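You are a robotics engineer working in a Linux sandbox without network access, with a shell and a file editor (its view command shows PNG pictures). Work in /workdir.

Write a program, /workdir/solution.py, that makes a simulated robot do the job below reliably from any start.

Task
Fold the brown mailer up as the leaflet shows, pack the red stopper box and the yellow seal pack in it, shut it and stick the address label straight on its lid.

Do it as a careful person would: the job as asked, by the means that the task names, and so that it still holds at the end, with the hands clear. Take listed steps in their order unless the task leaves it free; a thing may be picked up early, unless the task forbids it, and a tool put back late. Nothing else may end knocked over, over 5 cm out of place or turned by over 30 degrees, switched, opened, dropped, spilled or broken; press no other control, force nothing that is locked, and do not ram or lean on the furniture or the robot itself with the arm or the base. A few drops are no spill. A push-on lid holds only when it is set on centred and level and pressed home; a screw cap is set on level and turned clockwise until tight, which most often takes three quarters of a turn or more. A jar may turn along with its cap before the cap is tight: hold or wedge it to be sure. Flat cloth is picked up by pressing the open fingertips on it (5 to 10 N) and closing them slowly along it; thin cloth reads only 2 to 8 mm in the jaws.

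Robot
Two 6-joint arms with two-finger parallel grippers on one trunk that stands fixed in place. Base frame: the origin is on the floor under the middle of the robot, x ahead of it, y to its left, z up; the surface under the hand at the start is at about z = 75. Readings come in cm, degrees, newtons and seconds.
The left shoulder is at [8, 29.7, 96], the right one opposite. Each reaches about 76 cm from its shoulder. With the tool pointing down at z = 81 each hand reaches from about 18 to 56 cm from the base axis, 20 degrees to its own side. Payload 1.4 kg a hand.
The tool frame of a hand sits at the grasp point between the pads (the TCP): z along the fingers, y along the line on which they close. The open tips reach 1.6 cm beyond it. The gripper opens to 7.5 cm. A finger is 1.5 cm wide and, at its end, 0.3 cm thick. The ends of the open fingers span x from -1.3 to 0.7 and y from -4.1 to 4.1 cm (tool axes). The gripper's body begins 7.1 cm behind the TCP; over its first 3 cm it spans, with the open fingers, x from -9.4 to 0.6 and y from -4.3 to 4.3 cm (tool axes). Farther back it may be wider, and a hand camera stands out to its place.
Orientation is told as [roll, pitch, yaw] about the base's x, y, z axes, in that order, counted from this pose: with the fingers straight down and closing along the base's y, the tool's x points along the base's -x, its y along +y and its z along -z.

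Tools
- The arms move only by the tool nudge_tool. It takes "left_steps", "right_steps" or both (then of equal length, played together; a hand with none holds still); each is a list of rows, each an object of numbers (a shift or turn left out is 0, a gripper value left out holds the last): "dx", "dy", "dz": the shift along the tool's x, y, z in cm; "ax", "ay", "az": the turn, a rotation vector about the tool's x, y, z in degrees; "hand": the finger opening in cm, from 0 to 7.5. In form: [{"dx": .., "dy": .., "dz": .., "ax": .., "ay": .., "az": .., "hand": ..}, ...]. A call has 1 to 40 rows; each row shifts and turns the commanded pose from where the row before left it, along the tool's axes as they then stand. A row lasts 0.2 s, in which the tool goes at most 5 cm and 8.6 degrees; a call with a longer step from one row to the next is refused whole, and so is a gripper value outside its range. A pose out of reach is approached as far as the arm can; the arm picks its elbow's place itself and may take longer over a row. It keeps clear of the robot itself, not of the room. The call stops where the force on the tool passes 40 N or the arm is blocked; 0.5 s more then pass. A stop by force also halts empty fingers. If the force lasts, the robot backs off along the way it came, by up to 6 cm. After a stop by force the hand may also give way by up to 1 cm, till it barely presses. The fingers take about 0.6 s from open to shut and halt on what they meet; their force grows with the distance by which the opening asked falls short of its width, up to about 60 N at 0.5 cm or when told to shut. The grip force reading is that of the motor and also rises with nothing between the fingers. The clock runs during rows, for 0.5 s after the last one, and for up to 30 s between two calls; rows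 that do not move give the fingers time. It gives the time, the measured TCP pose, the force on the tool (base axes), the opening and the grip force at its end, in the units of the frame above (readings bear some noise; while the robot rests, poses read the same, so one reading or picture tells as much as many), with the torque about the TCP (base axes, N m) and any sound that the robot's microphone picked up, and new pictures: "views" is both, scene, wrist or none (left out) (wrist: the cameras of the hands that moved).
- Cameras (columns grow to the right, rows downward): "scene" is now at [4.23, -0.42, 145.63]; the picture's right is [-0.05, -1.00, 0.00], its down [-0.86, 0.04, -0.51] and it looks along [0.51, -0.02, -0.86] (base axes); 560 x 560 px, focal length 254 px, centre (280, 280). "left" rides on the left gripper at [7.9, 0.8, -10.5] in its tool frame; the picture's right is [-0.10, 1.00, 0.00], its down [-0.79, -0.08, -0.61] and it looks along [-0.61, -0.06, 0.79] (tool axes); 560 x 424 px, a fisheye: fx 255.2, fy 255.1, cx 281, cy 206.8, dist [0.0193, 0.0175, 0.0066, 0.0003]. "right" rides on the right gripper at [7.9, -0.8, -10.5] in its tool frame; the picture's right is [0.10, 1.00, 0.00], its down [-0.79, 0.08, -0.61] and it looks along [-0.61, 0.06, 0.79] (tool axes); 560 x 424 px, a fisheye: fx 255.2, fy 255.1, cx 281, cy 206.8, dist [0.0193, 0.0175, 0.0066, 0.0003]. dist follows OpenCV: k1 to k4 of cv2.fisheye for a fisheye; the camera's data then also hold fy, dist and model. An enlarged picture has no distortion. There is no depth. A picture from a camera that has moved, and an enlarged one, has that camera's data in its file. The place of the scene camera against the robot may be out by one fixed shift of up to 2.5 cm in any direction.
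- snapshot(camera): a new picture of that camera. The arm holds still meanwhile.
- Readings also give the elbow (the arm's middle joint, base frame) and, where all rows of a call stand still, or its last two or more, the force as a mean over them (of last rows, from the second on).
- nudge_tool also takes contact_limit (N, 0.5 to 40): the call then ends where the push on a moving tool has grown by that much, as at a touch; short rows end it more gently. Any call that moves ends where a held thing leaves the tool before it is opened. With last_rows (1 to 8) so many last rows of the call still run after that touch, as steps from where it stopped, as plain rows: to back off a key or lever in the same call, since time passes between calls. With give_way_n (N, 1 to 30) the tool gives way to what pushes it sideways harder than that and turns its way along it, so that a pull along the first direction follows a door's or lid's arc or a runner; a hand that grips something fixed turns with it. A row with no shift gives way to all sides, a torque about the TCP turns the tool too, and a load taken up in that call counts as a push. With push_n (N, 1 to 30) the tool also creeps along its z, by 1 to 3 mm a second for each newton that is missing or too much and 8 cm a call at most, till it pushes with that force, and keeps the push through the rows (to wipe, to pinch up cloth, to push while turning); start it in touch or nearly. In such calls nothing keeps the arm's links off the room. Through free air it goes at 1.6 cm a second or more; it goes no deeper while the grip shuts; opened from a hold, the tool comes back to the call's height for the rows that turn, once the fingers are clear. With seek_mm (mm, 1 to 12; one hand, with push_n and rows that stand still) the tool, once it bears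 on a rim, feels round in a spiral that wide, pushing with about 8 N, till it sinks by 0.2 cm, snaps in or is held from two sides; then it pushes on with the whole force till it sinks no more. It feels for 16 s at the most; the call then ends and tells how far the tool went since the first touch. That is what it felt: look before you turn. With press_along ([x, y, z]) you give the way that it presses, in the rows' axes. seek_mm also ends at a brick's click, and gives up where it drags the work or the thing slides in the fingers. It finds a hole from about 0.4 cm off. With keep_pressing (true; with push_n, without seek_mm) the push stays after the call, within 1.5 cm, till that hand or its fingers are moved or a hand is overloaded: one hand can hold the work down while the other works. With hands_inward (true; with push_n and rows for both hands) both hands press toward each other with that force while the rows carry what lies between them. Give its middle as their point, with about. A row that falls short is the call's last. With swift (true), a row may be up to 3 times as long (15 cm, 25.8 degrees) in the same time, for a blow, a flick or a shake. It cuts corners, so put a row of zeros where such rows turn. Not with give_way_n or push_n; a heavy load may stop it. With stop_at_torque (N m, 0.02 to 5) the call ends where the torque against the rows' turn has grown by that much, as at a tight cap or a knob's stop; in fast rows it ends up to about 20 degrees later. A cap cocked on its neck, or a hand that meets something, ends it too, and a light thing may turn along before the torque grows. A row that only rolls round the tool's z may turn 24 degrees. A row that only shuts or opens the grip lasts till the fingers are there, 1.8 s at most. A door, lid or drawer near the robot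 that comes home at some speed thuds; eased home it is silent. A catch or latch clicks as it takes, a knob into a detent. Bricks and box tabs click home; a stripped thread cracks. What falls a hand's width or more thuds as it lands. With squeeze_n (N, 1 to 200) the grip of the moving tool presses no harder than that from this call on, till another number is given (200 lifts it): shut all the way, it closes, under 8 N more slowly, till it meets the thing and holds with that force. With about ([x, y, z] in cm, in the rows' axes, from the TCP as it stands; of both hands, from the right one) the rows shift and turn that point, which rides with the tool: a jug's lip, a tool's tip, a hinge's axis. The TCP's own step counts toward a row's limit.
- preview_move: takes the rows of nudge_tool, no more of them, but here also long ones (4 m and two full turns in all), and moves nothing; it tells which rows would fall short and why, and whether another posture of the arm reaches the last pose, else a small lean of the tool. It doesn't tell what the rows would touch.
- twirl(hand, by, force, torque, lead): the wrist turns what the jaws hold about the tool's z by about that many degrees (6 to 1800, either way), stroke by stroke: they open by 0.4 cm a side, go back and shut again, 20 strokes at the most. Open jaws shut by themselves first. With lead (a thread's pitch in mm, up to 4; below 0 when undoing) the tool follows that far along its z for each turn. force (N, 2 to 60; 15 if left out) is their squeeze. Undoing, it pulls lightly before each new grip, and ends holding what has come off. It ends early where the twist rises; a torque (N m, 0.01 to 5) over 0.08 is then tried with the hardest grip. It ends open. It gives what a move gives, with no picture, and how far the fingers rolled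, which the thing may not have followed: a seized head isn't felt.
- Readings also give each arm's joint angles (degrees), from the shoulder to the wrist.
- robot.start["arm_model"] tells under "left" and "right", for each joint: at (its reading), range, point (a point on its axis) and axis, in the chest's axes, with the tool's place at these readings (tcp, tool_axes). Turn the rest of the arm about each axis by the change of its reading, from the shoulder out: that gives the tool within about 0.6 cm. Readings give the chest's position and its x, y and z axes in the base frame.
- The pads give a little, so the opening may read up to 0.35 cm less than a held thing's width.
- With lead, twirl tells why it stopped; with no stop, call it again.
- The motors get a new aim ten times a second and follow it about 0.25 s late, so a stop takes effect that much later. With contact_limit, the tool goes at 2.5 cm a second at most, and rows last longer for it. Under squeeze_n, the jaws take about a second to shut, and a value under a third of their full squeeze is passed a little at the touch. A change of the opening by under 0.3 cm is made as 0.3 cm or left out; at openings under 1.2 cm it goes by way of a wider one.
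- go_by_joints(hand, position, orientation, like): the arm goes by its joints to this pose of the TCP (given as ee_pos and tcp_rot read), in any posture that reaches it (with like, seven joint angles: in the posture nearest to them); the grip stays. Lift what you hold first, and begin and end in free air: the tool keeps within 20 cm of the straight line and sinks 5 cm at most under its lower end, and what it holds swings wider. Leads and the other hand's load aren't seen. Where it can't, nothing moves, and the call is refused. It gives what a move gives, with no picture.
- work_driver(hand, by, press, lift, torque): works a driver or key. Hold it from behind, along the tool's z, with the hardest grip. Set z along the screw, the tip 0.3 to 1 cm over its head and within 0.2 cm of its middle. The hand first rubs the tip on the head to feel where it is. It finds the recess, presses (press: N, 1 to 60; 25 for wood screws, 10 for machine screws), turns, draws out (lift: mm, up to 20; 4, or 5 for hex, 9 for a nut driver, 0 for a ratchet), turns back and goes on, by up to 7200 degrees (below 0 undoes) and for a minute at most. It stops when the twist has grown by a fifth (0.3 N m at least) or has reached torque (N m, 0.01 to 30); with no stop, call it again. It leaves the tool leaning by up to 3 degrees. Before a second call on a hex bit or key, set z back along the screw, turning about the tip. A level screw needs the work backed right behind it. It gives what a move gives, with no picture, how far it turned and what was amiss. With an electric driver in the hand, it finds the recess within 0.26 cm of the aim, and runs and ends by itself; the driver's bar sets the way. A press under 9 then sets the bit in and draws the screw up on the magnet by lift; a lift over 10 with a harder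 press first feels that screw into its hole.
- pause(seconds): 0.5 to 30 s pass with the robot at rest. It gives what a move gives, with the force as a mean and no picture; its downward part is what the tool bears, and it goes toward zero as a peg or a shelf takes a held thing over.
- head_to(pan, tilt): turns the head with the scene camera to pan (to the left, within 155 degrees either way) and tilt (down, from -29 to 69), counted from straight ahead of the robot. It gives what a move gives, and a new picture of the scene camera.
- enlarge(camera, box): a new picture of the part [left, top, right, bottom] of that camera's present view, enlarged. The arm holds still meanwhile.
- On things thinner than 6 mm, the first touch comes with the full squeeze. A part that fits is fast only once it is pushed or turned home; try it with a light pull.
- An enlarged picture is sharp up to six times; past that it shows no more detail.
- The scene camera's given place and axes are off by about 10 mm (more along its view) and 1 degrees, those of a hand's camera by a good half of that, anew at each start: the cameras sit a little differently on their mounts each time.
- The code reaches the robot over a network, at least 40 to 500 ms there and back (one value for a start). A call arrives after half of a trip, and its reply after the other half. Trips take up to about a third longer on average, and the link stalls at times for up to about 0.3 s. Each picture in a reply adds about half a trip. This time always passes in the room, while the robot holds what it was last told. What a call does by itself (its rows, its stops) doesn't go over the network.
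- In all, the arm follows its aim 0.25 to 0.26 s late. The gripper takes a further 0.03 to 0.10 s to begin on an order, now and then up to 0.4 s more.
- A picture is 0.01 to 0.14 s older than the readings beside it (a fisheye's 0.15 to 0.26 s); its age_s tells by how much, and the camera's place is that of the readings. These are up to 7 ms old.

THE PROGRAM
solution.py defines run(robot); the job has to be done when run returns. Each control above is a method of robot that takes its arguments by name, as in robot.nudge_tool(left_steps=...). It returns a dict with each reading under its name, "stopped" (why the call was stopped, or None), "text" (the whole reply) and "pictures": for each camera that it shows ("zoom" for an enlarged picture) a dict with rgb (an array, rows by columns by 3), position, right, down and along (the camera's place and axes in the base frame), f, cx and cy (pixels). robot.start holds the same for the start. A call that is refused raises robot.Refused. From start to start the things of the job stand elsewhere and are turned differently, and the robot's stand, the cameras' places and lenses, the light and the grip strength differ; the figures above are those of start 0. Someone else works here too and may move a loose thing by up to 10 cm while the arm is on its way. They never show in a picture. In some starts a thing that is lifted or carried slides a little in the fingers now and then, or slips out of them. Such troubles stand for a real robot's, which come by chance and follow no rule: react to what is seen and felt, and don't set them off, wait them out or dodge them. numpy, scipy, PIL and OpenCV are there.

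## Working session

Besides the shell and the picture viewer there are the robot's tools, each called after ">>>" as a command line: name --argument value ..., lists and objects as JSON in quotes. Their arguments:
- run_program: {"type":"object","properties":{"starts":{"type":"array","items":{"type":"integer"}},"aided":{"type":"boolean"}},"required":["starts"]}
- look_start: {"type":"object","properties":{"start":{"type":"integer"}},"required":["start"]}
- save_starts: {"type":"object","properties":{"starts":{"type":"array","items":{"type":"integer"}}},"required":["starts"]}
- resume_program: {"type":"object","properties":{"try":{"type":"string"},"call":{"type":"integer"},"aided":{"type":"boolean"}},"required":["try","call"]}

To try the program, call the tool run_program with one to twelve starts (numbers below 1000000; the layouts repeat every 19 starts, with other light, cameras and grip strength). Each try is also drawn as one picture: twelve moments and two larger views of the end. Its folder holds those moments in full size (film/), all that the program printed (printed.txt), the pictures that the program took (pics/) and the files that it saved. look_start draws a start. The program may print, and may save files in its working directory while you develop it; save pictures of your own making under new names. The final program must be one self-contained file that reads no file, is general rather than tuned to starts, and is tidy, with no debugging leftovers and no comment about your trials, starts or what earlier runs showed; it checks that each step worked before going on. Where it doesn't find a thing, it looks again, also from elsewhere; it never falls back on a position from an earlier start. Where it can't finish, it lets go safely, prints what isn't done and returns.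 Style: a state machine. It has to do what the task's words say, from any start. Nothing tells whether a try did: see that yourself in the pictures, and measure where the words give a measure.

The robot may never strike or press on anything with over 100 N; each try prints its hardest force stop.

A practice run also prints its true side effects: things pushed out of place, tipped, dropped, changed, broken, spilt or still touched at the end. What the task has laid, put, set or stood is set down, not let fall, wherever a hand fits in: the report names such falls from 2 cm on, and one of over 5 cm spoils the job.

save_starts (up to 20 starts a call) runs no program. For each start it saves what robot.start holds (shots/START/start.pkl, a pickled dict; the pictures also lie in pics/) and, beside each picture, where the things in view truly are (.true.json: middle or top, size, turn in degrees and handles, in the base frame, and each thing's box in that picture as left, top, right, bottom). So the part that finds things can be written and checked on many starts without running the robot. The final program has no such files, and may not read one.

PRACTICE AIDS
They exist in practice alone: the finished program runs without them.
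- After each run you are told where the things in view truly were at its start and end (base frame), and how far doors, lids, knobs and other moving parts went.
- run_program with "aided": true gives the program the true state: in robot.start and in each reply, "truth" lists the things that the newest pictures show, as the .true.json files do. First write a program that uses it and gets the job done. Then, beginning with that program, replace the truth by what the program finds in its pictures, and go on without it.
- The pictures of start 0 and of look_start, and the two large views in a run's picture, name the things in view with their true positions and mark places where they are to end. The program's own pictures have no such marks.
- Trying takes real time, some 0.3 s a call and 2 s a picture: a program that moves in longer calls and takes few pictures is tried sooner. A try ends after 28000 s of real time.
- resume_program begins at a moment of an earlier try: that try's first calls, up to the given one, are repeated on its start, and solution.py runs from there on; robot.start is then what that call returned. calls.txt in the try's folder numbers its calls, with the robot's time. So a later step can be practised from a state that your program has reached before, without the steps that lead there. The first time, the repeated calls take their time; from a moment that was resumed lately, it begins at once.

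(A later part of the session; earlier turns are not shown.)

```bash
cd /workdir/dev; cat fin/g_job.py | sed -n 1,430p
```

```text
# ---- The job ----

def both(crease, value):
    return {f"{hand} {crease}": value for hand in SIDE}


def flap(hand, outer, top, inner):
    return {f"{hand} outer wall": outer, f"{hand} wall top": top, f"{hand} inner wall": inner}


OPEN_BOX = {"front wall": 90, "back wall": 90, **both("front ear", 90), **both("back ear", 90),
            **flap("left", 90, 90, 90), **flap("right", 90, 90, 90)}
FAILED_FITS = (ValueError, IndexError, cv2.error)  # what a fit raises when its picture shows nothing to fit
UNSEEN = ground((20, -60), (80, 60), 2, FEEDER[2] + 0.5).reshape(-1, 3)


class Bench:
    """What the robot knows of the work before it, and the skills that the steps share."""

    def __init__(self, robot):
        self.arms = Arms(robot)
        self.eyes = Eyes(self.arms)
        self.shape = self.room = self.zone = self.load = self.label = None
        self.items, self.stations, self.unseen, self.attempts, self.moved = {}, {}, {}, [], set()

    @property
    def place(self):
        return vec(*self.shape.origin[:2], heading(self.shape.M[:, 0]))

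    def side(self, hand):
        return Side(hand, self.shape.origin, self.shape.M)

    def angle(self, crease):
        return self.shape.angles.get(crease, 0)

    def card(self):
        return card_points(self.shape.angles)

    def expect(self, angles=(), place=None):
        """Note what a move should have done to the mailer."""
        x, y, yaw = self.place if place is None else place
        self.shape = Shape(vec(x, y, TABLE), turn(EZ, yaw), {**self.shape.angles, **dict(angles)})

    def look(self, ranges=()):
        """See where the mailer is, and how the creases stand that may be anywhere within ranges."""
        ranges, guess, fits = dict(ranges), self.shape, []
        for attempt, reach in enumerate((3, 12, 3)):
            if attempt == 2:
                guess = locate(self.eyes.wide(), self.shape, 24, range(-180, 180, 5))[1]
            points = self.card() @ guess.M.T + guess.origin
            low, high = points.min(0), points.max(0)
            view = self.eyes.close((low + high) / 2, (high - low).max() + 3 * reach + 4)
            shape = fit(view, guess, ranges, reach)
            fits.append((share_met(view, shape) - 0.1 * (attempt == 2), shape))
            if fits[-1][0] > 0.5:
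                break
        share, shape = max(fits, key=lambda result: result[0])
        note("  look", share, vec(*shape.origin[:2], heading(shape.M[:, 0])), *[f"{n} {shape.angles[n]:.0f}" for n in ranges])
        if share < 0.3:
            raise Trouble("the mailer does not look as it should")
        self.expect({name: shape.angles[name] for name in ranges}, vec(*shape.origin[:2], heading(shape.M[:, 0])))

    def confirm(self):
        """With a hand about to touch it, make sure that the mailer is still where it was."""
        before = self.place
        self.look()
        if not near(self.place, before, (1.2, 1.2, 4)):
            raise Trouble("the mailer has been moved")

    def in_box(self, item):
        return near(self.side("left").local(put(np.zeros(3), item.place)), 0, (5, 8, 1))

    def find(self, name):
        """Look for an item. One that shows nowhere is taken to be where it was, if the mailer hides that place."""
        known = self.items.get(name)
        item = known and self.eyes.item_near(name, self.shape, known.place)
        item = item or self.eyes.search(self.eyes.find_item, name, self.shape) or self.peek(name)
        if not item and known and (self.in_box(known) or self.eyes.hidden(known, self.shape)):
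            item = known
        if not item:
            raise Trouble(f"did not find the {name}")
        self.items[name] = item
        return item

    def peek(self, name):
        """Look for an item with the left hand's camera, which sees behind the mailer too."""
        item = None
        for spot, lean in LOOKOUTS:
            pose = Side.of("left", np.zeros(3)).tip(spot, lean)
            if not item and (self.room is None or self.room.admits("left", pose, 3)):
                self.travel("left", pose)
                item = self.eyes.item_from("left", name, self.shape)
        self.park("left")
        return item

    def obstacles(self, but=None):
        if self.room is None:
            return UNSEEN
        things = [item_points(item) for name, item in self.items.items() if name != but]
        return np.vstack([put(self.card(), self.place), self.room.fixed] + things)

    def travel(self, hand, pose, *more, want=3.0, but=None):
        self.arms.go(hand, *self.arms.way_to(hand, pose, self.obstacles(but), want), *more)

    def work(self, hand, strokes):
        for speed, way in strokes:
            self.arms.go(hand, *way, speed=speed)

    def reach(self, hand, strokes, confirm=False):
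        """Go through free air to where the strokes begin, and make them."""
        (speed, way), *rest = strokes
        if confirm or speed < 3:
            self.travel(hand, way[0])
            if confirm:
                self.confirm()
            self.work(hand, [(speed, way[1:])] * (len(way) > 1) + rest)
        else:
            self.travel(hand, *way)
            self.work(hand, rest)

    def together(self, strokes):
        """Both hands go to where their strokes begin, and make them in step."""
        for hand in SIDE:
            self.travel(hand, strokes[hand][0][1][0])
        self.confirm()
        for (speed, left), (_, right) in zip(strokes["left"], strokes["right"]):
            self.arms.move({"left": left, "right": right}, speed)

    def park(self, *hands):
        for hand in hands or SIDE:
            if np.linalg.norm(self.arms.aim(hand).p - parking(hand).p) > 0.1:
                self.travel(hand, parking(hand))
            self.arms.anchor(hand)

    def check_hold(self, hand):
        if not 0.08 < self.arms.opening(hand) < 1.5:
            raise Trouble(f"the {hand} hand has no hold on the card")

    def take(self, hand, grip, squeeze=200, confirm=True):
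        """Grip an upright part of the mailer from above. Gives the hand's pose."""
        self.reach(hand, [(3, from_above(grip))], confirm)
        self.arms.grip(hand, 0, squeeze)
        self.check_hold(hand)
        return opened(self.arms.pose(hand), 0)

    def release(self, hand, up=8.0, back=0.0):
        """Ease off, open the fingers and draw them away."""
        pose = self.arms.pose(hand)
        self.arms.go(hand, pose, speed=1)
        self.arms.grip(hand, 3)
        self.arms.withdraw(hand, shifted(backed(pose, back), up * EZ), speed=2)

    def lift_off(self, hand, up=9.0):
        pose = self.arms.pose(hand)
        self.arms.withdraw(hand, pose, shifted(pose, up * EZ), speed=2)

    def carry(self, hand, goal):
        aim = self.arms.aim(hand)
        self.arms.go(hand, *[carried(aim, self.place, place) for place in between(self.place, goal)[1:]], speed=1.5)
        self.expect(place=goal)
        self.check_hold(hand)

    def haul(self, hand, grip, goal, squeeze=200):
        """Take hold of the mailer and slide it to goal. The hand keeps its hold."""
        places = [] if near(self.place, goal, (1, 1, 3)) else self.room.path(self.card(), self.place, goal, hand, grip)
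        self.take(hand, grip, squeeze)
        for place in places:
            self.carry(hand, place)
        self.look()
        for _ in range(2):
            if near(self.place, goal, (1, 1, 3)):
                break
            self.carry(hand, goal)
            self.look()

    def haul_by_ear(self, hand, lean, goal):
        """Haul by a back ear. Where that grip is out of reach, another one first brings the mailer nearer."""
        for first, first_lean in [(hand, lean), *itertools.product((hand, OTHER[hand]), (25, 35, 8, 42))]:
            if self.room.allows([Need(first, from_above(ear_grip(self.side(first), first_lean)))]):
                break
        else:
            first, first_lean = hand, lean
        self.haul(first, ear_grip(self.side(first), first_lean), goal)
        if (first, first_lean) != (hand, lean):
            self.release(first)
            if first != hand:
                self.park(first)
            self.haul(hand, ear_grip(self.side(hand), lean), goal)

    def check_below(self, name, hand):
        """The item as the hand over it sees it. If it does not, the scene camera has to show it there twice."""
        item = self.items[name]
        seen = self.eyes.item_from(hand, name, self.shape, item)
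        if not seen:
            if not near(self.unseen.get(name, np.zeros(3)), item.place, (1, 1, 5)):
                self.unseen[name] = item.place
                raise Trouble(f"the {name} is not under the hand")
            return item
        M = turn(EZ, item.place[2])
        off = (seen.place - item.place) @ M
        off[2] = wrap(2 * off[2]) / 2
        note("below", name, item.place, off)
        if seen.size != item.size or not near(off, 0, (3, 3, 12)):
            self.items[name] = seen
            raise Trouble(f"the {name} has been moved")
        # The camera looks along the item at a slant, and so judges that way least well.
        return item._replace(place=item.place + M @ (off * (0.7, 1, 1)))

    def grasp_for(self, name, choices, hands):
        """A hand and a grasp for an item, but none that has failed where it lies now."""
        item = self.items[name]
        failed = [grasp for place, grasp in self.attempts if near(place[:2], item.place[:2], 1)]
        return find_grasp(self.room, item, self.obstacles(name), [g for g in choices if g not in failed], hands)

    def pick(self, name, hand, grasp):
        above = shifted(taking(grasp, self.items[name].place), HOVER)
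        self.attempts.append((self.items[name].place, grasp))
        self.travel(hand, above)
        slack = self.arms.settle(hand, above.p)
        item = self.check_below(name, hand)
        pose = taking(grasp, item.place)
        if apart(shifted(pose, HOVER), above)[0] > 0.4:
            self.arms.go(hand, shifted(pose, slack + HOVER), speed=1)
            slack = self.arms.settle(hand, pose.p + HOVER)
        self.arms.go(hand, shifted(pose, slack), speed=1)
        if self.arms.pose(hand).p[2] > pose.p[2] + 1.3:
            raise Trouble(f"a finger came down on something beside the {name}")
        self.arms.settle(hand, pose.p, 1)
        self.arms.grip(hand, 0, 25)
        if abs(self.arms.opening(hand) + 0.15 - item.size[1]) > 0.6:
            raise Trouble(f"did not get the {name} squarely")
        self.load = name, hand, grasp
        self.attempts.pop()
        self.arms.withdraw(hand, opened(shifted(pose, 5.5 * EZ), 0), speed=1)

    def check_load(self):
        name, hand, _ = self.load
        if self.arms.opening(hand) < self.items[name].size[1] - 1:
            self.load = None
            raise Trouble(f"the {name} slipped out of the fingers")

    def set_down(self, place, heights, floor=0.0):
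        """Lower the carried item onto place, by way of these heights, and open the fingers."""
        name, hand, grasp = self.load
        self.check_load()
        slack = self.arms.settle(hand, setting(grasp, place, heights[0]).p)
        for height in heights[1:]:
            pose = setting(grasp, place, height)
            self.arms.go(hand, shifted(pose, slack), speed=1)
            if self.arms.pose(hand).p[2] > pose.p[2] + 1.3:
                self.arms.go(hand, setting(grasp, place, heights[0]), speed=1)
                raise Trouble(f"the {name} met something on its way down")
        self.check_load()
        self.arms.settle(hand, setting(grasp, place, floor + 0.05).p, 2)
        self.arms.grip(hand, min(7.5, self.items[name].size[1] + (0.7 if floor else 2)))
        self.items[name], self.load = self.items[name]._replace(place=place), None

    def set_on_table(self, place):
        name, hand, grasp = self.load
        self.travel(hand, setting(grasp, place, 5.5), want=5.5, but=name)
        self.set_down(place, (5.5, 0.7))
        self.arms.withdraw(hand, shifted(self.arms.aim(hand), 5.5 * EZ), speed=1.5)

    def put_aside(self, name, busy):
        """Move an item off the busy points, to where it is easy to see and take. Tells whether there was a way to."""
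        item, other = (self.items[key] for key in sorted(SIZES, key=lambda key: key != name))
        choice = self.grasp_for(name, GRASPS, SIDE)
        box = put(card_points(OPEN_BOX), self.stations["lid"])
        there = choice and (spare_place(self.room, item, other, choice, np.vstack([busy, self.eyes.shadow(box)]), box)
                            or spare_place(self.room, item, other, choice, busy, box))
        note("aside", name, choice, item.place, there and there.place)
        if not there:
            return False
        self.pick(name, *choice)
        self.set_on_table(there.place)
        self.moved.add(name)
        self.park()
        return True

    def clear(self, places):
        """Put aside the items that lie where the mailer will pass."""
        busy = np.vstack([self.zone, sweep(self.card()[::3], [self.place, *places])])
        tree = cKDTree(busy[:, :2])
        for name in SIZES:
            if tree.query(item_points(self.find(name))[:, :2])[0].min() < (0.3 if name in self.moved else 1.5):
                self.put_aside(name, np.vstack([busy, put(FLAT, self.stations["back ears"])]))

    def let_go(self):
        """After trouble: put back what is carried, free the fingers and take the hands away."""
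        def ease_off(hand):
            self.arms.go(hand, self.arms.pose(hand), speed=1)

        def open_up(hand):
            if self.arms.opening(hand) > 0.015 and not (self.label and hand == "right"):
                self.arms.grip(hand, min(7.5, self.arms.opening(hand) + 2))

        def back_off(hand):
            pose = self.arms.pose(hand)
            self.arms.go(hand, backed(pose, 3), shifted(backed(pose, 5), 4 * EZ), speed=1)

        busy = [hand for hand in ("right", "left") if np.linalg.norm(self.arms.pose(hand).p - parking(hand).p) > 3]
        steps = [lambda: self.load and self.set_on_table(self.items[self.load[0]].place)]
        steps += [functools.partial(step, hand) for step in (ease_off, open_up, back_off, self.park) for hand in busy]
        for step in steps:
            try:
                step()
            except Trouble as trouble:
                print("While letting go:", trouble)
        self.load = None


class Job(Bench):
    """The state machine.

    A state starts with the hands parked. It looks whether its step is done and, if so, gives the next state.
    If not, it does the step and gives itself, so that the result is checked.
    """

    STATES = {  # what each state sees to, and how often it may be entered
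        "survey": ("finding the things", 4),
        "fold_back_ears": ("the back ears", 16),
        "raise_front_wall": ("the front wall", 7),
        "fold_front_ears": ("the front ears", 8),
        "roll_left_side": ("the back and left walls", 7),
        "roll_right_side": ("the right wall", 6),
        "pack": ("packing", 14),
        "shut_lid": ("shutting the lid", 7),
        "stick_label": ("the label", 6),
    }

    def __init__(self, robot):
        super().__init__(robot)
        self.visits, self.latched = Counter(), set()

    def run(self):
        state = self.survey
        while state:
            name = state.__name__
            self.visits[state] += 1
            note("==", name, self.visits[state], "t", self.arms.now["time"])
            if self.visits[state] > self.STATES[name][1]:
                self.give_up(name)
                return
            try:
                self.park()
                state = state()
            except (Trouble, *FAILED_FITS) as trouble:
                print(f"Trouble in {name}: {trouble}")
                note("TROUBLE", trouble, "" if isinstance(trouble, Trouble) else __import__("traceback").format_exc())
                self.let_go()

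    def give_up(self, name):
        self.let_go()
        undone = list(self.STATES.values())[list(self.STATES).index(name):]
        print("Not done:", "; ".join(step for step, _ in undone))

    def survey(self):
        """Find everything, get cameras and hands to agree, and choose where each step is done."""
        self.room = None
        for gaze in GAZES:
            self.eyes.gaze = gaze
            self.eyes.wide()
            self.shape = self.eyes.find_blank()
            if self.shape:
                break
        else:
            raise Trouble("did not find the flat mailer")
        sightings = {hand: self.sight(hand) for hand in SIDE}
        self.confirm()
        self.expect(place=self.place + self.eyes.calibrate(sightings, self.shape))
        label = self.eyes.search(self.eyes.find_label)
        if label is None:
            raise Trouble("did not find the label")
        self.room = self.eyes.map_room(self.shape, [self.find(name) for name in SIZES], label)
        self.plan()
        return self.fold_back_ears

    def sight(self, hand):
        seen = []
        for spot, lean in POSTURES:
            if len(seen) < 3:
                self.travel(hand, Side.of(hand, np.zeros(3)).tip(spot, lean))
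                seen += filter(None, [self.eyes.sight(hand, self.shape)])
        self.park(hand)
        if len(seen) < 2:
            raise Trouble(f"the {hand} hand's camera did not see the mailer")
        return seen

    def plan(self):
        half_done = card_points({**OPEN_BOX, **flap("right", 0, 0, 0)})[::3]
        wishes = {"back ears": ((35, 2, 0), FLAT, both_ears_needs),
                  "front wall": ((43, 2, 0), FLAT, front_wall_needs, FRONT_WALL_WAYS),
                  "front ears": ((37, 0, 0), FLAT, front_ears_needs),
                  "lid": ((43, 7, 0), card_points(OPEN_BOX)[::3], lid_needs)}
        self.stations = {name: self.room.station(*wish) for name, wish in wishes.items()}
        self.stations["left side"] = self.room.station(self.stations["front ears"] + (3, 0, 0), FLAT, left_side_needs)
        self.stations["right side"] = self.room.station(self.stations["lid"], half_done, right_side_needs)
        note("stations", *self.stations.values())
        scoop = poses_of(side_scoop(Side.of("left", self.stations["left side"])))
        places = [self.stations[name] for name in ("front wall", "front ears", "left side")]
        self.zone = np.vstack([sweep(FLAT, places), put(half_done, self.stations["right side"]),
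                               [pose.p + vec(x, 1, 0) for pose in scoop for x in (-1, 2, 5)]])

    def fold_back_ears(self):
        self.look(both("back ear", (0, 110)))
        flat = [hand for hand in SIDE if self.angle(hand + " back ear") < 74]
        if not flat:
            return self.raise_front_wall
        for hand, lean in itertools.product(flat, (4, 14)):
            if self.room.allows(back_ear_needs(hand, lean, self.place)):
                self.clear([self.place])
                self.fold_back_ear(hand, lean)
                return self.fold_back_ears
        hand, goal = OTHER[flat[0]], self.stations["back ears"]
        if len(flat) == 1 and self.room.allows([Need(hand, from_above(ear_grip(self.side(hand))))]):
            self.clear([goal])
            self.haul(hand, ear_grip(self.side(hand)), goal)
            self.release(hand)
        else:
            pair, goal = shoves(self.room, self.place, goal)[0]
            note("shove", pair, goal)
            self.clear([goal])
            self.together({hand: peg_shove(hand, pair, self.place, goal) for hand in SIDE})
            self.expect(place=goal)
        return self.fold_back_ears

    def fold_back_ear(self, hand, lean):
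        ear, holder = hand + " back ear", OTHER[hand]
        self.reach(holder, ear_hold(self.side(holder), lean), confirm=True)
        self.look()
```

```bash
cd /workdir/dev; cat fin/g_job.py | sed -n 431,850p
```

```text
        for drag in (5, 6.5, 8):
            if self.angle(ear) < 8:
                self.reach(hand, ear_lift(self.side(hand), lean, drag))
                self.expect({ear: 10})
                self.look({ear: (0, 35)})
        if self.angle(ear) < 8:
            raise Trouble(f"the {ear} did not come up")
        self.reach(hand, ear_fold(self.side(hand), lean))
        self.expect({ear: 88})
        self.lift_off(holder)

    def raise_front_wall(self):
        self.look({"front wall": (0, 110)})
        wall, station = self.angle("front wall"), self.stations["front wall"]
        if wall > (84.5 if self.visits[self.raise_front_wall] < 4 else 80):
            return self.fold_front_ears
        hand, lean = self.room.choose(FRONT_WALL_WAYS, front_wall_needs, station)
        holder, flat = OTHER[hand], wall < 28
        if flat or not self.room.allows(wall_fold_needs(hand, self.place)):
            self.clear([station])
            self.haul_by_ear(holder, lean, station)
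            if flat:
                self.start_front_wall(hand)
            else:
                self.release(holder)
        self.reach(holder, base_hold(self.side(holder)))
        if not flat:
            self.reach(hand, [(2, [wall_finger(self.side(hand), u, z) for u, z in ((-14.7, 7), (-13.5, 2))])])
        self.look({"front wall": (0, 110)})
        if self.angle("front wall") < 26:
            raise Trouble("the front wall did not come up")
        self.work(hand, wall_fold(self.side(hand), max(36, self.angle("front wall")), wall > 70))
        self.expect({"front wall": 88, **both("front ear", -20)})
        self.lift_off(holder, 11)
        self.park()
        self.look(both("front ear", (-50, 10)))
        return self.raise_front_wall

    def start_front_wall(self, hand):
        """The other hand tips the blank up by its ear, so that a finger gets under the front wall and can bend it."""
        holder = OTHER[hand]
        above, under = wall_scoop(self.side(hand))
        level = self.arms.aim(holder)
        self.reach(hand, [above])
        self.arms.go(holder, nose_up(self.side(holder), level), speed=0.6)
        self.work(hand, [under])
        self.arms.go(holder, shifted(level, self.side(holder).along(-0.5, 0, 0)), speed=0.6)
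        self.expect({"front wall": 22}, self.place + (0.7, 0, 0))
        self.release(holder)
        approach, (speed, press) = front_hold(self.side(holder))
        self.reach(holder, [approach])
        self.arms.move({holder: press, hand: wall_prop(self.side(hand))}, speed)
        self.look({"front wall": (0, 45)})
        self.work(hand, wall_start(self.side(hand)))
        self.expect({"front wall": 38})
        self.lift_off(holder, 4)

    def fold_front_ears(self):
        self.look(both("front ear", (-50, 110)))
        open_ears = [hand for hand in SIDE if self.angle(hand + " front ear") < 70]
        if not open_ears:
            return self.roll_left_side
        hand = open_ears[0]
        ear, holder, station = hand + " front ear", OTHER[hand], self.stations["front ears"]
        self.clear([station])
        self.haul_by_ear(holder, 8, station)
        strokes = front_ear_fold(self.side(hand), max(10, self.angle(ear)))
        self.reach(hand, strokes[:2])
        self.check_hold(hand)
        self.work(hand, strokes[2:])
        self.expect({ear: 86})
        self.release(holder)
        return self.fold_front_ears

    def side_is_done(self, hand, more=()):
        self.look({**dict(more), **flap(hand, (0, 92), (0, 95), (-10, 110))})
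        if hand in self.latched and self.angle(hand + " outer wall") > 80:
            self.expect({**flap(hand, 90, 90, 90), hand + " front ear": 90, hand + " back ear": 90})
            return True
        self.latched.discard(hand)
        return False

    def roll_left_side(self):
        if self.side_is_done("left", {"back wall": (0, 95)}):
            return self.roll_right_side
        self.clear([self.stations["left side"]])
        self.raise_back_wall()
        self.roll_side("left", 15)
        self.release("right")
        return self.roll_left_side

    def raise_back_wall(self):
        """The left hand starts the back wall by its ear; the right one takes over and holds it upright."""
        first = self.angle("back wall") < 22
        if first:
            station = self.stations["front ears"]
            if not near(self.place, station, (1.5, 2.5, 7)):
                self.haul_by_ear("left", 8, station)
                self.release("left")
            side = self.side("left")
            grip = self.take("left", ear_grip(side, -2))
            self.arms.go("left", *[back_wall_at(side, grip, 0, angle) for angle in (0, 15, 38)], speed=0.8)
            self.expect({"back wall": 37})
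            self.look({"back wall": (15, 50)})
        side, start = self.side("right"), self.angle("back wall")
        grip = self.take("right", ear_grip(side, start - 36, start), confirm=not first)
        self.arms.go("right", back_wall_at(side, grip, start, start), speed=0.8)
        if first:
            self.release("left", 0, 7)
            aside = self.arms.aim("left").p + side.along(-3, -10, 3)
            self.arms.withdraw("left", Pose(aside, self.side("left").tool(0, 10, 20)))
        slide, aim = np.clip(self.stations["left side"][0] - self.place[0], 0, 4), 88
        steps = zip(np.linspace(start, aim, 5), np.linspace(0, slide, 5))
        self.arms.go("right", *[back_wall_at(side, grip, start, angle, 4, shift) for angle, shift in steps], speed=0.8)
        self.expect({"back wall": 87}, self.place + (0.8 * slide, 0, 0))
        for tolerance in (1.5, 2, 2.5, 3.5):
            self.check_hold("right")
            self.look({"back wall": (65, 98)})
            if abs(self.angle("back wall") - 88) < tolerance:
                return
            aim += 88 - self.angle("back wall")
            self.arms.go("right", back_wall_at(side, grip, start, aim, 5, slide), speed=0.8)
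        raise Trouble("the back wall did not come upright")

    def roll_right_side(self):
        if self.side_is_done("right"):
            self.expect(OPEN_BOX)
            return self.pack
        self.haul("left", wall_grip(self.side("left")), self.stations["right side"], 25)
        self.roll_side("right", 20)
        self.release("left", 7)
        return self.roll_right_side

    def roll_side(self, hand, tilt):
        """With the other hand holding the mailer: roll a side flap over the ears and seat its tabs."""
        holder, outer, clicks = OTHER[hand], hand + " outer wall", self.arms.clicks
        if self.angle(outer) > 80:
            last = side_roll(self.side(hand))[0][1][-1]
            self.reach(hand, [(1.5, [shifted(last, 7 * EZ), last])])
        else:
            above, under = side_scoop(self.side(hand))
            level, flat = self.arms.aim(holder), self.angle(outer) < 25
            self.reach(hand, [above])
            if flat:
                self.arms.go(holder, leaned(self.side(holder), level, tilt), speed=0.6)
            self.work(hand, [under])
            if flat:
                self.arms.go(holder, level, speed=0.6)
                self.expect({outer: 17})
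                self.look({outer: (0, 35)})
            self.work(hand, side_roll(self.side(hand)))
            self.expect({**flap(hand, 90, 92, 55), hand + " front ear": 90, hand + " back ear": 90})
            self.look({hand + " wall top": (0, 100), hand + " inner wall": (0, 100)})
            if self.angle(hand + " wall top") + self.angle(hand + " inner wall") < 70:
                raise Trouble(f"the {hand} flap did not roll over")
        self.work(hand, side_clinch(self.side(hand)))
        self.expect(flap(hand, 90, 80, 100))
        self.seat_tabs(hand, clicks)
        self.arms.grip(hand, 2.2)
        side = self.side(hand)
        self.arms.go(hand, palm(side, 0, 2.2, 2.5), opened(wall_grip(side), 2.2), speed=1)
        self.arms.withdraw(hand, opened(shifted(wall_grip(side), 7 * EZ), 3), speed=2)
        if self.arms.clicks > clicks:
            self.latched.add(hand)
            self.expect(flap(hand, 90, 90, 90))

    def seat_tabs(self, hand, clicks):
        """Press the wall's top with the jaws lightly shut, till its tabs click into their slots."""
        for force in (13, 16, 20):
            self.look()
            side = self.side(hand)
            self.arms.grip(hand, 0, 5)
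            self.arms.go(hand, palm(side, 4), palm(side, force), speed=0.4)
            if self.arms.clicks == clicks:
                rocked = [swung(palm(side, force), side.at(0, 9.5, 7.5), turn(side.M @ EX, a)) for a in (4, -4, 0)]
                self.arms.go(hand, *rocked, speed=0.3)
            if self.arms.clicks > clicks:
                return
            self.arms.go(hand, opened(self.arms.pose(hand), 0), speed=1)
            self.arms.grip(hand, 0)

    def pack(self):
        self.look()
        if not near(self.place, self.stations["lid"], (2, 2.5, 6)):
            self.haul("left", wall_grip(self.side("left")), self.stations["lid"], 25)
            self.release("left", 7)
            return self.pack
        for name, v in SEATS.items():
            item = self.find(name)
            along, across, _ = self.side("left").local(put(corners(item.size), item.place)).T
            inside = self.in_box(item)
            note("seat", name, vec(along.min(), along.max(), across.min(), across.max()))
            if inside and along.min() > -5.4 and across.min() > -8.2 and across.max() < (8.2 if v > 0 else 0.4):
                continue
            choice = self.grasp_for(name, PACKING, ["left"])
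            if choice:
                self.put_in(name, choice[1], v)
            elif inside:
                continue
            elif not self.put_aside(name, put(self.card(), self.place)):
                raise Trouble(f"found no way to take the {name}")
            return self.pack
        return self.shut_lid

    def put_in(self, name, grasp, v):
        self.pick(name, "left", grasp)
        way = packing_way(grasp, self.place, v)
        self.travel("left", way[0], want=5.5, but=name)
        self.check_load()
        self.look()
        self.arms.go("left", *packing_way(grasp, self.place, v), speed=2)
        self.set_down(vec(*put(vec(0.4, v, 0), self.place)[:2], self.place[2]), (9.2, 5, 1.1), CARD)
        out = shifted(self.arms.aim("left"), self.side("left").along(-1, -0.4 * np.sign(v), 10))
        self.arms.go("left", out, speed=1.2)
        self.arms.withdraw("left", shifted(out, self.side("left").along(-3.5, 16 - v, 2)))

    def shut_lid(self):
        self.look({"lid": (-10, 95), "tuck flap": (-15, 100), **both("lid wing", (-5, 95))})
        lid = self.angle("lid")
        if lid > 84:
            self.expect({"lid": 90, "tuck flap": 90, **both("lid wing", 90)})
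            return self.stick_label
        if lid > 58:
            raise Trouble("the tuck flap is outside the front wall")
        if lid < 18 or min(self.angle(hand + " lid wing") for hand in SIDE) < 70:
            self.fold_wings()
        elif lid < 40:
            self.lower_lid()
        if self.angle("lid") < 36:
            raise Trouble("the lid did not stay down")
        holder = self.side("left")
        self.reach("left", brace(holder))
        self.crease_tuck(holder)
        self.tuck_in(holder)
        return self.shut_lid

    def fold_wings(self):
        lid = max(self.angle("lid"), -4)
        self.together({hand: wing_fold(self.side(hand), min(self.angle(hand + " lid wing"), 65), lid) for hand in SIDE})
        for hand in SIDE:
            self.check_hold(hand)
        self.expect({"lid": 47, "tuck flap": -5, **both("lid wing", 90)})
        self.arms.go("right", wing_grip(self.side("right"), 95, 49, down=5))
        self.leave_wing("left")
        self.lower_lid(held=True)

    def leave_wing(self, hand):
        pose = self.arms.pose(hand)
        self.arms.go(hand, pose)
        self.arms.grip(hand, 1.5)
        self.arms.withdraw(hand, backed(pose, 5.5), speed=1)
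        self.arms.withdraw(hand, shifted(self.arms.aim(hand), self.side(hand).along(3, 5, 3)))

    def lower_lid(self, held=False):
        """A fingertip bends the lid down so far that it springs back to half shut."""
        self.look({"lid": (15, 60)})
        side, lid = self.side("left"), self.angle("lid")
        self.reach("left", [(3, [on_lid(side, lid, gap=4), on_lid(side, lid, gap=1)]), (0.6, [on_lid(side, lid, 2.5)])])
        if held:
            self.leave_wing("right")
        goal, force = 66, 4
        for _ in range(2):
            steps = zip(np.linspace(lid, goal, 4), np.linspace(2.5, force, 4))
            self.arms.go("left", *[on_lid(side, *step) for step in steps], speed=0.8)
            for _ in range(3):
                u, _, z = side.local(self.arms.point("left", LID_TOUCH)) - HINGE
                short = goal - 1 - np.degrees(np.arctan2(-u, z))
                note("lid short", short, force)
                if not 2.5 < short < 30:
                    break
                force += short / 3
                self.arms.go("left", on_lid(side, goal, force), speed=0.5)
            self.arms.go("left", *[on_lid(side, goal, force)] * 3, on_lid(side, goal), on_lid(side, 42, gap=2), speed=1)
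            self.expect({"lid": 44, "tuck flap": 0})
            self.look({"lid": (15, 60)})
            side, lid = self.side("left"), self.angle("lid")
            if lid > 41:
                break
            goal += min(10, 47 - lid)

    def braced(self, holder, stroke, pushes):
        """The right hand makes a stroke while the left one pushes back on the lid's hinge."""
        self.arms.move({"right": stroke[1], "left": [bracing(holder, push) for push in pushes]}, stroke[0])

    def crease_tuck(self, holder):
        self.look()
        if self.angle("tuck flap") < 8:
            strokes = tuck_start(self.side("right"), self.angle("lid"), self.angle("tuck flap"))
            self.reach("right", strokes[:2])
            self.check_hold("right")
            self.work("right", strokes[2:])
            self.expect({"lid": 45, "tuck flap": 12})
            self.look({"lid": (38, 52), "tuck flap": (0, 20)})
        for _ in range(3):
            if self.angle("tuck flap") > 39:
                return
            approach, fold, away = tuck_fold(self.side("right"), self.angle("lid"), self.angle("tuck flap"))
            self.reach("right", [approach])
            self.braced(holder, fold, (2.5, 3.5, 4))
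            self.braced(holder, away, (2, 1.5))
            self.expect({"lid": 44, "tuck flap": 50})
            self.look({"lid": (25, 62), "tuck flap": (0, 60)})
        if self.angle("tuck flap") <= 39:
            raise Trouble("the tuck flap did not take a crease")

    def tuck_in(self, holder):
        """Push the tuck flap under, take that corner between the fingers and lead it down behind the front wall."""
        side, start, extra = self.side("right"), np.clip(self.angle("lid"), 40, 48), np.zeros(3)

        def lag(lid):
            """How far the near finger is off its spot on the flap; the force is put right by that."""
            tip = side.local(self.arms.point("right", side.finger(-1, self.arms.opening("right"))))
            off = (tuck_spot(lid) - tip) * (1, 0, 1)
            extra[:] += np.clip(off, -1.5, 1.5) * (1.07, 0, 2.67) * (np.abs(off) > 0.25)
            note("lag", lid, off, extra)
            return off

        def corner(lid, opening, down=0.0):
            force = TUCK_PUSH * slant(lid + TUCKED + 90) + down * slant(lid + 90) + extra
            return near_finger(side, tuck_spot(lid), 32 + (lid - start) / 2, opening, force)

        approach, under = tuck_under(side, self.angle("lid"), self.angle("tuck flap"), start)
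        self.reach("right", [approach])
        self.braced(holder, under, np.linspace(2, 4, 6))
        for _ in range(4):
            if lag(start) @ slant(start + TUCKED + 90) < 0.5:
                break
            self.arms.go("right", corner(start, 5.6), speed=0.5)
        else:
            raise Trouble("the tuck flap did not go under the lid")
        span = 3.8 / np.sin(np.radians(122 - start)) + 0.2
        self.arms.go("right", *[corner(start, opening) for opening in (5.2, span + 0.4, span)], speed=0.5)
        lag(start)
        for step in range(1, 9):
            lid = min(start + 7 * step, 67)
            self.arms.go("right", corner(lid, span, min(3, 1.5 * step)), speed=0.5)
            if lag(lid)[2] > -0.5 and lid == 67:
                break
        over, home = lid_home(side, 67)
        self.braced(holder, over, (1, 0))
        self.work("right", [home])
        self.expect({"lid": 90, "tuck flap": 90})
        self.arms.withdraw("left", bracing(holder, None, 1), bracing(holder, None, 2, 8), speed=1.5)
        self.lift_off("right", 8)

    def stick_label(self):
        self.look({"lid": (60, 95)})
        if self.angle("lid") < 84:
            return self.shut_lid
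        (u, v, askew), overlap = self.eyes.label_at(put(vec(0, -1.75, 7.5), self.place), self.shape.M)
        note("on lid", u, v, askew, overlap)
        if overlap > 0.7 and self.visits[self.stick_label] > 1:
            print(f"Done. The label lies {abs(askew):.0f} degrees off straight, {np.hypot(u, v):.1f} cm from its mark.")
            return None
        self.label = self.label or self.peel_label()
        lay = label_lay(self.place, self.show_label())
        self.label = None
        self.work("right", lay[:2])
        left = self.side("left")
        first = dab(left, 2, -0.5)
        self.reach("left", [(3, [shifted(first[0], 4.5 * EZ), first[0]]), (0.6, first[1:])])
        self.work("right", lay[2:])
        self.park("right")
        spots = ((0, -1.75), (-3.2, 0.2), (-3.2, -3.7), (0, -3.7), (3.2, -3.7), (3.2, 0.2))
        self.arms.go("left", first[1], first[0], speed=1)
        for spot in spots:
            above, on, pressing = dab(left, *spot)
            self.arms.go("left", above, speed=2)
            self.arms.go("left", on, pressing, pressing, on, above, speed=0.7)
        self.lift_off("left", 6)
        return self.stick_label

    def peel_label(self):
        """Peel the label off its feeder. Gives how it should sit in the fingers."""
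        label = self.eyes.search(self.eyes.find_label)
        if label is None:
            raise Trouble("did not find the label")
        for spare, azimuth, pitch in itertools.product(SPARES, (35, 28, 42, 20, 50), (20, 28, 35, 12)):
            pinch, held = label_pinch(label, azimuth, pitch)
            strokes = label_take(label, pinch)
            poses = poses_of(strokes + label_lay(self.place, held)) + [label_shown(self.place, held)]
            if all(self.room.admits("right", pose, -1.2, spare) for pose in poses):
                break
        else:
            raise Trouble("cannot reach the label")
        note("label grasp", azimuth, pitch, spare)
        self.reach("right", strokes[:2])
        self.arms.settle("right", pinch.p, 2)
        self.arms.grip("right", 0, 15)
        if self.arms.opening("right") < 0.015:
            self.arms.grip("right", 4.5)
            pinch = label_pinch(label, azimuth, pitch, 3)[0]
            self.arms.settle("right", pinch.p, 2)
            self.arms.grip("right", 0, 15)
        self.work("right", label_take(label, pinch)[2:])
        return held

    def show_label(self):
        """Bring the label over the lid. Gives how it is seen to sit in the fingers."""
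        held = self.label
        self.look()
        self.travel("right", label_shown(self.place, held), want=8)
        M = self.arms.pose("right").R @ held.axes
        (u, v, askew), overlap = self.eyes.label_at(self.arms.point("right", TIP) - M @ held.tip, M)
        note("in hand", u, v, askew, overlap)
        seen = overlap > 0.75 and np.hypot(u, v) < 3.5
        if not seen and self.arms.opening("right") < 0.015:
            self.label = None
            raise Trouble("the label is not in the fingers")
        if not seen:
            return held
        # The label droops, so its picture overstates how deep it sits.
        return Held(held.axes @ turn(EZ, askew), (held.tip - vec(0.6 * u, v, 0)) @ turn(EZ, askew))


def run(robot):
    job = Job(robot)
    job.run()
```

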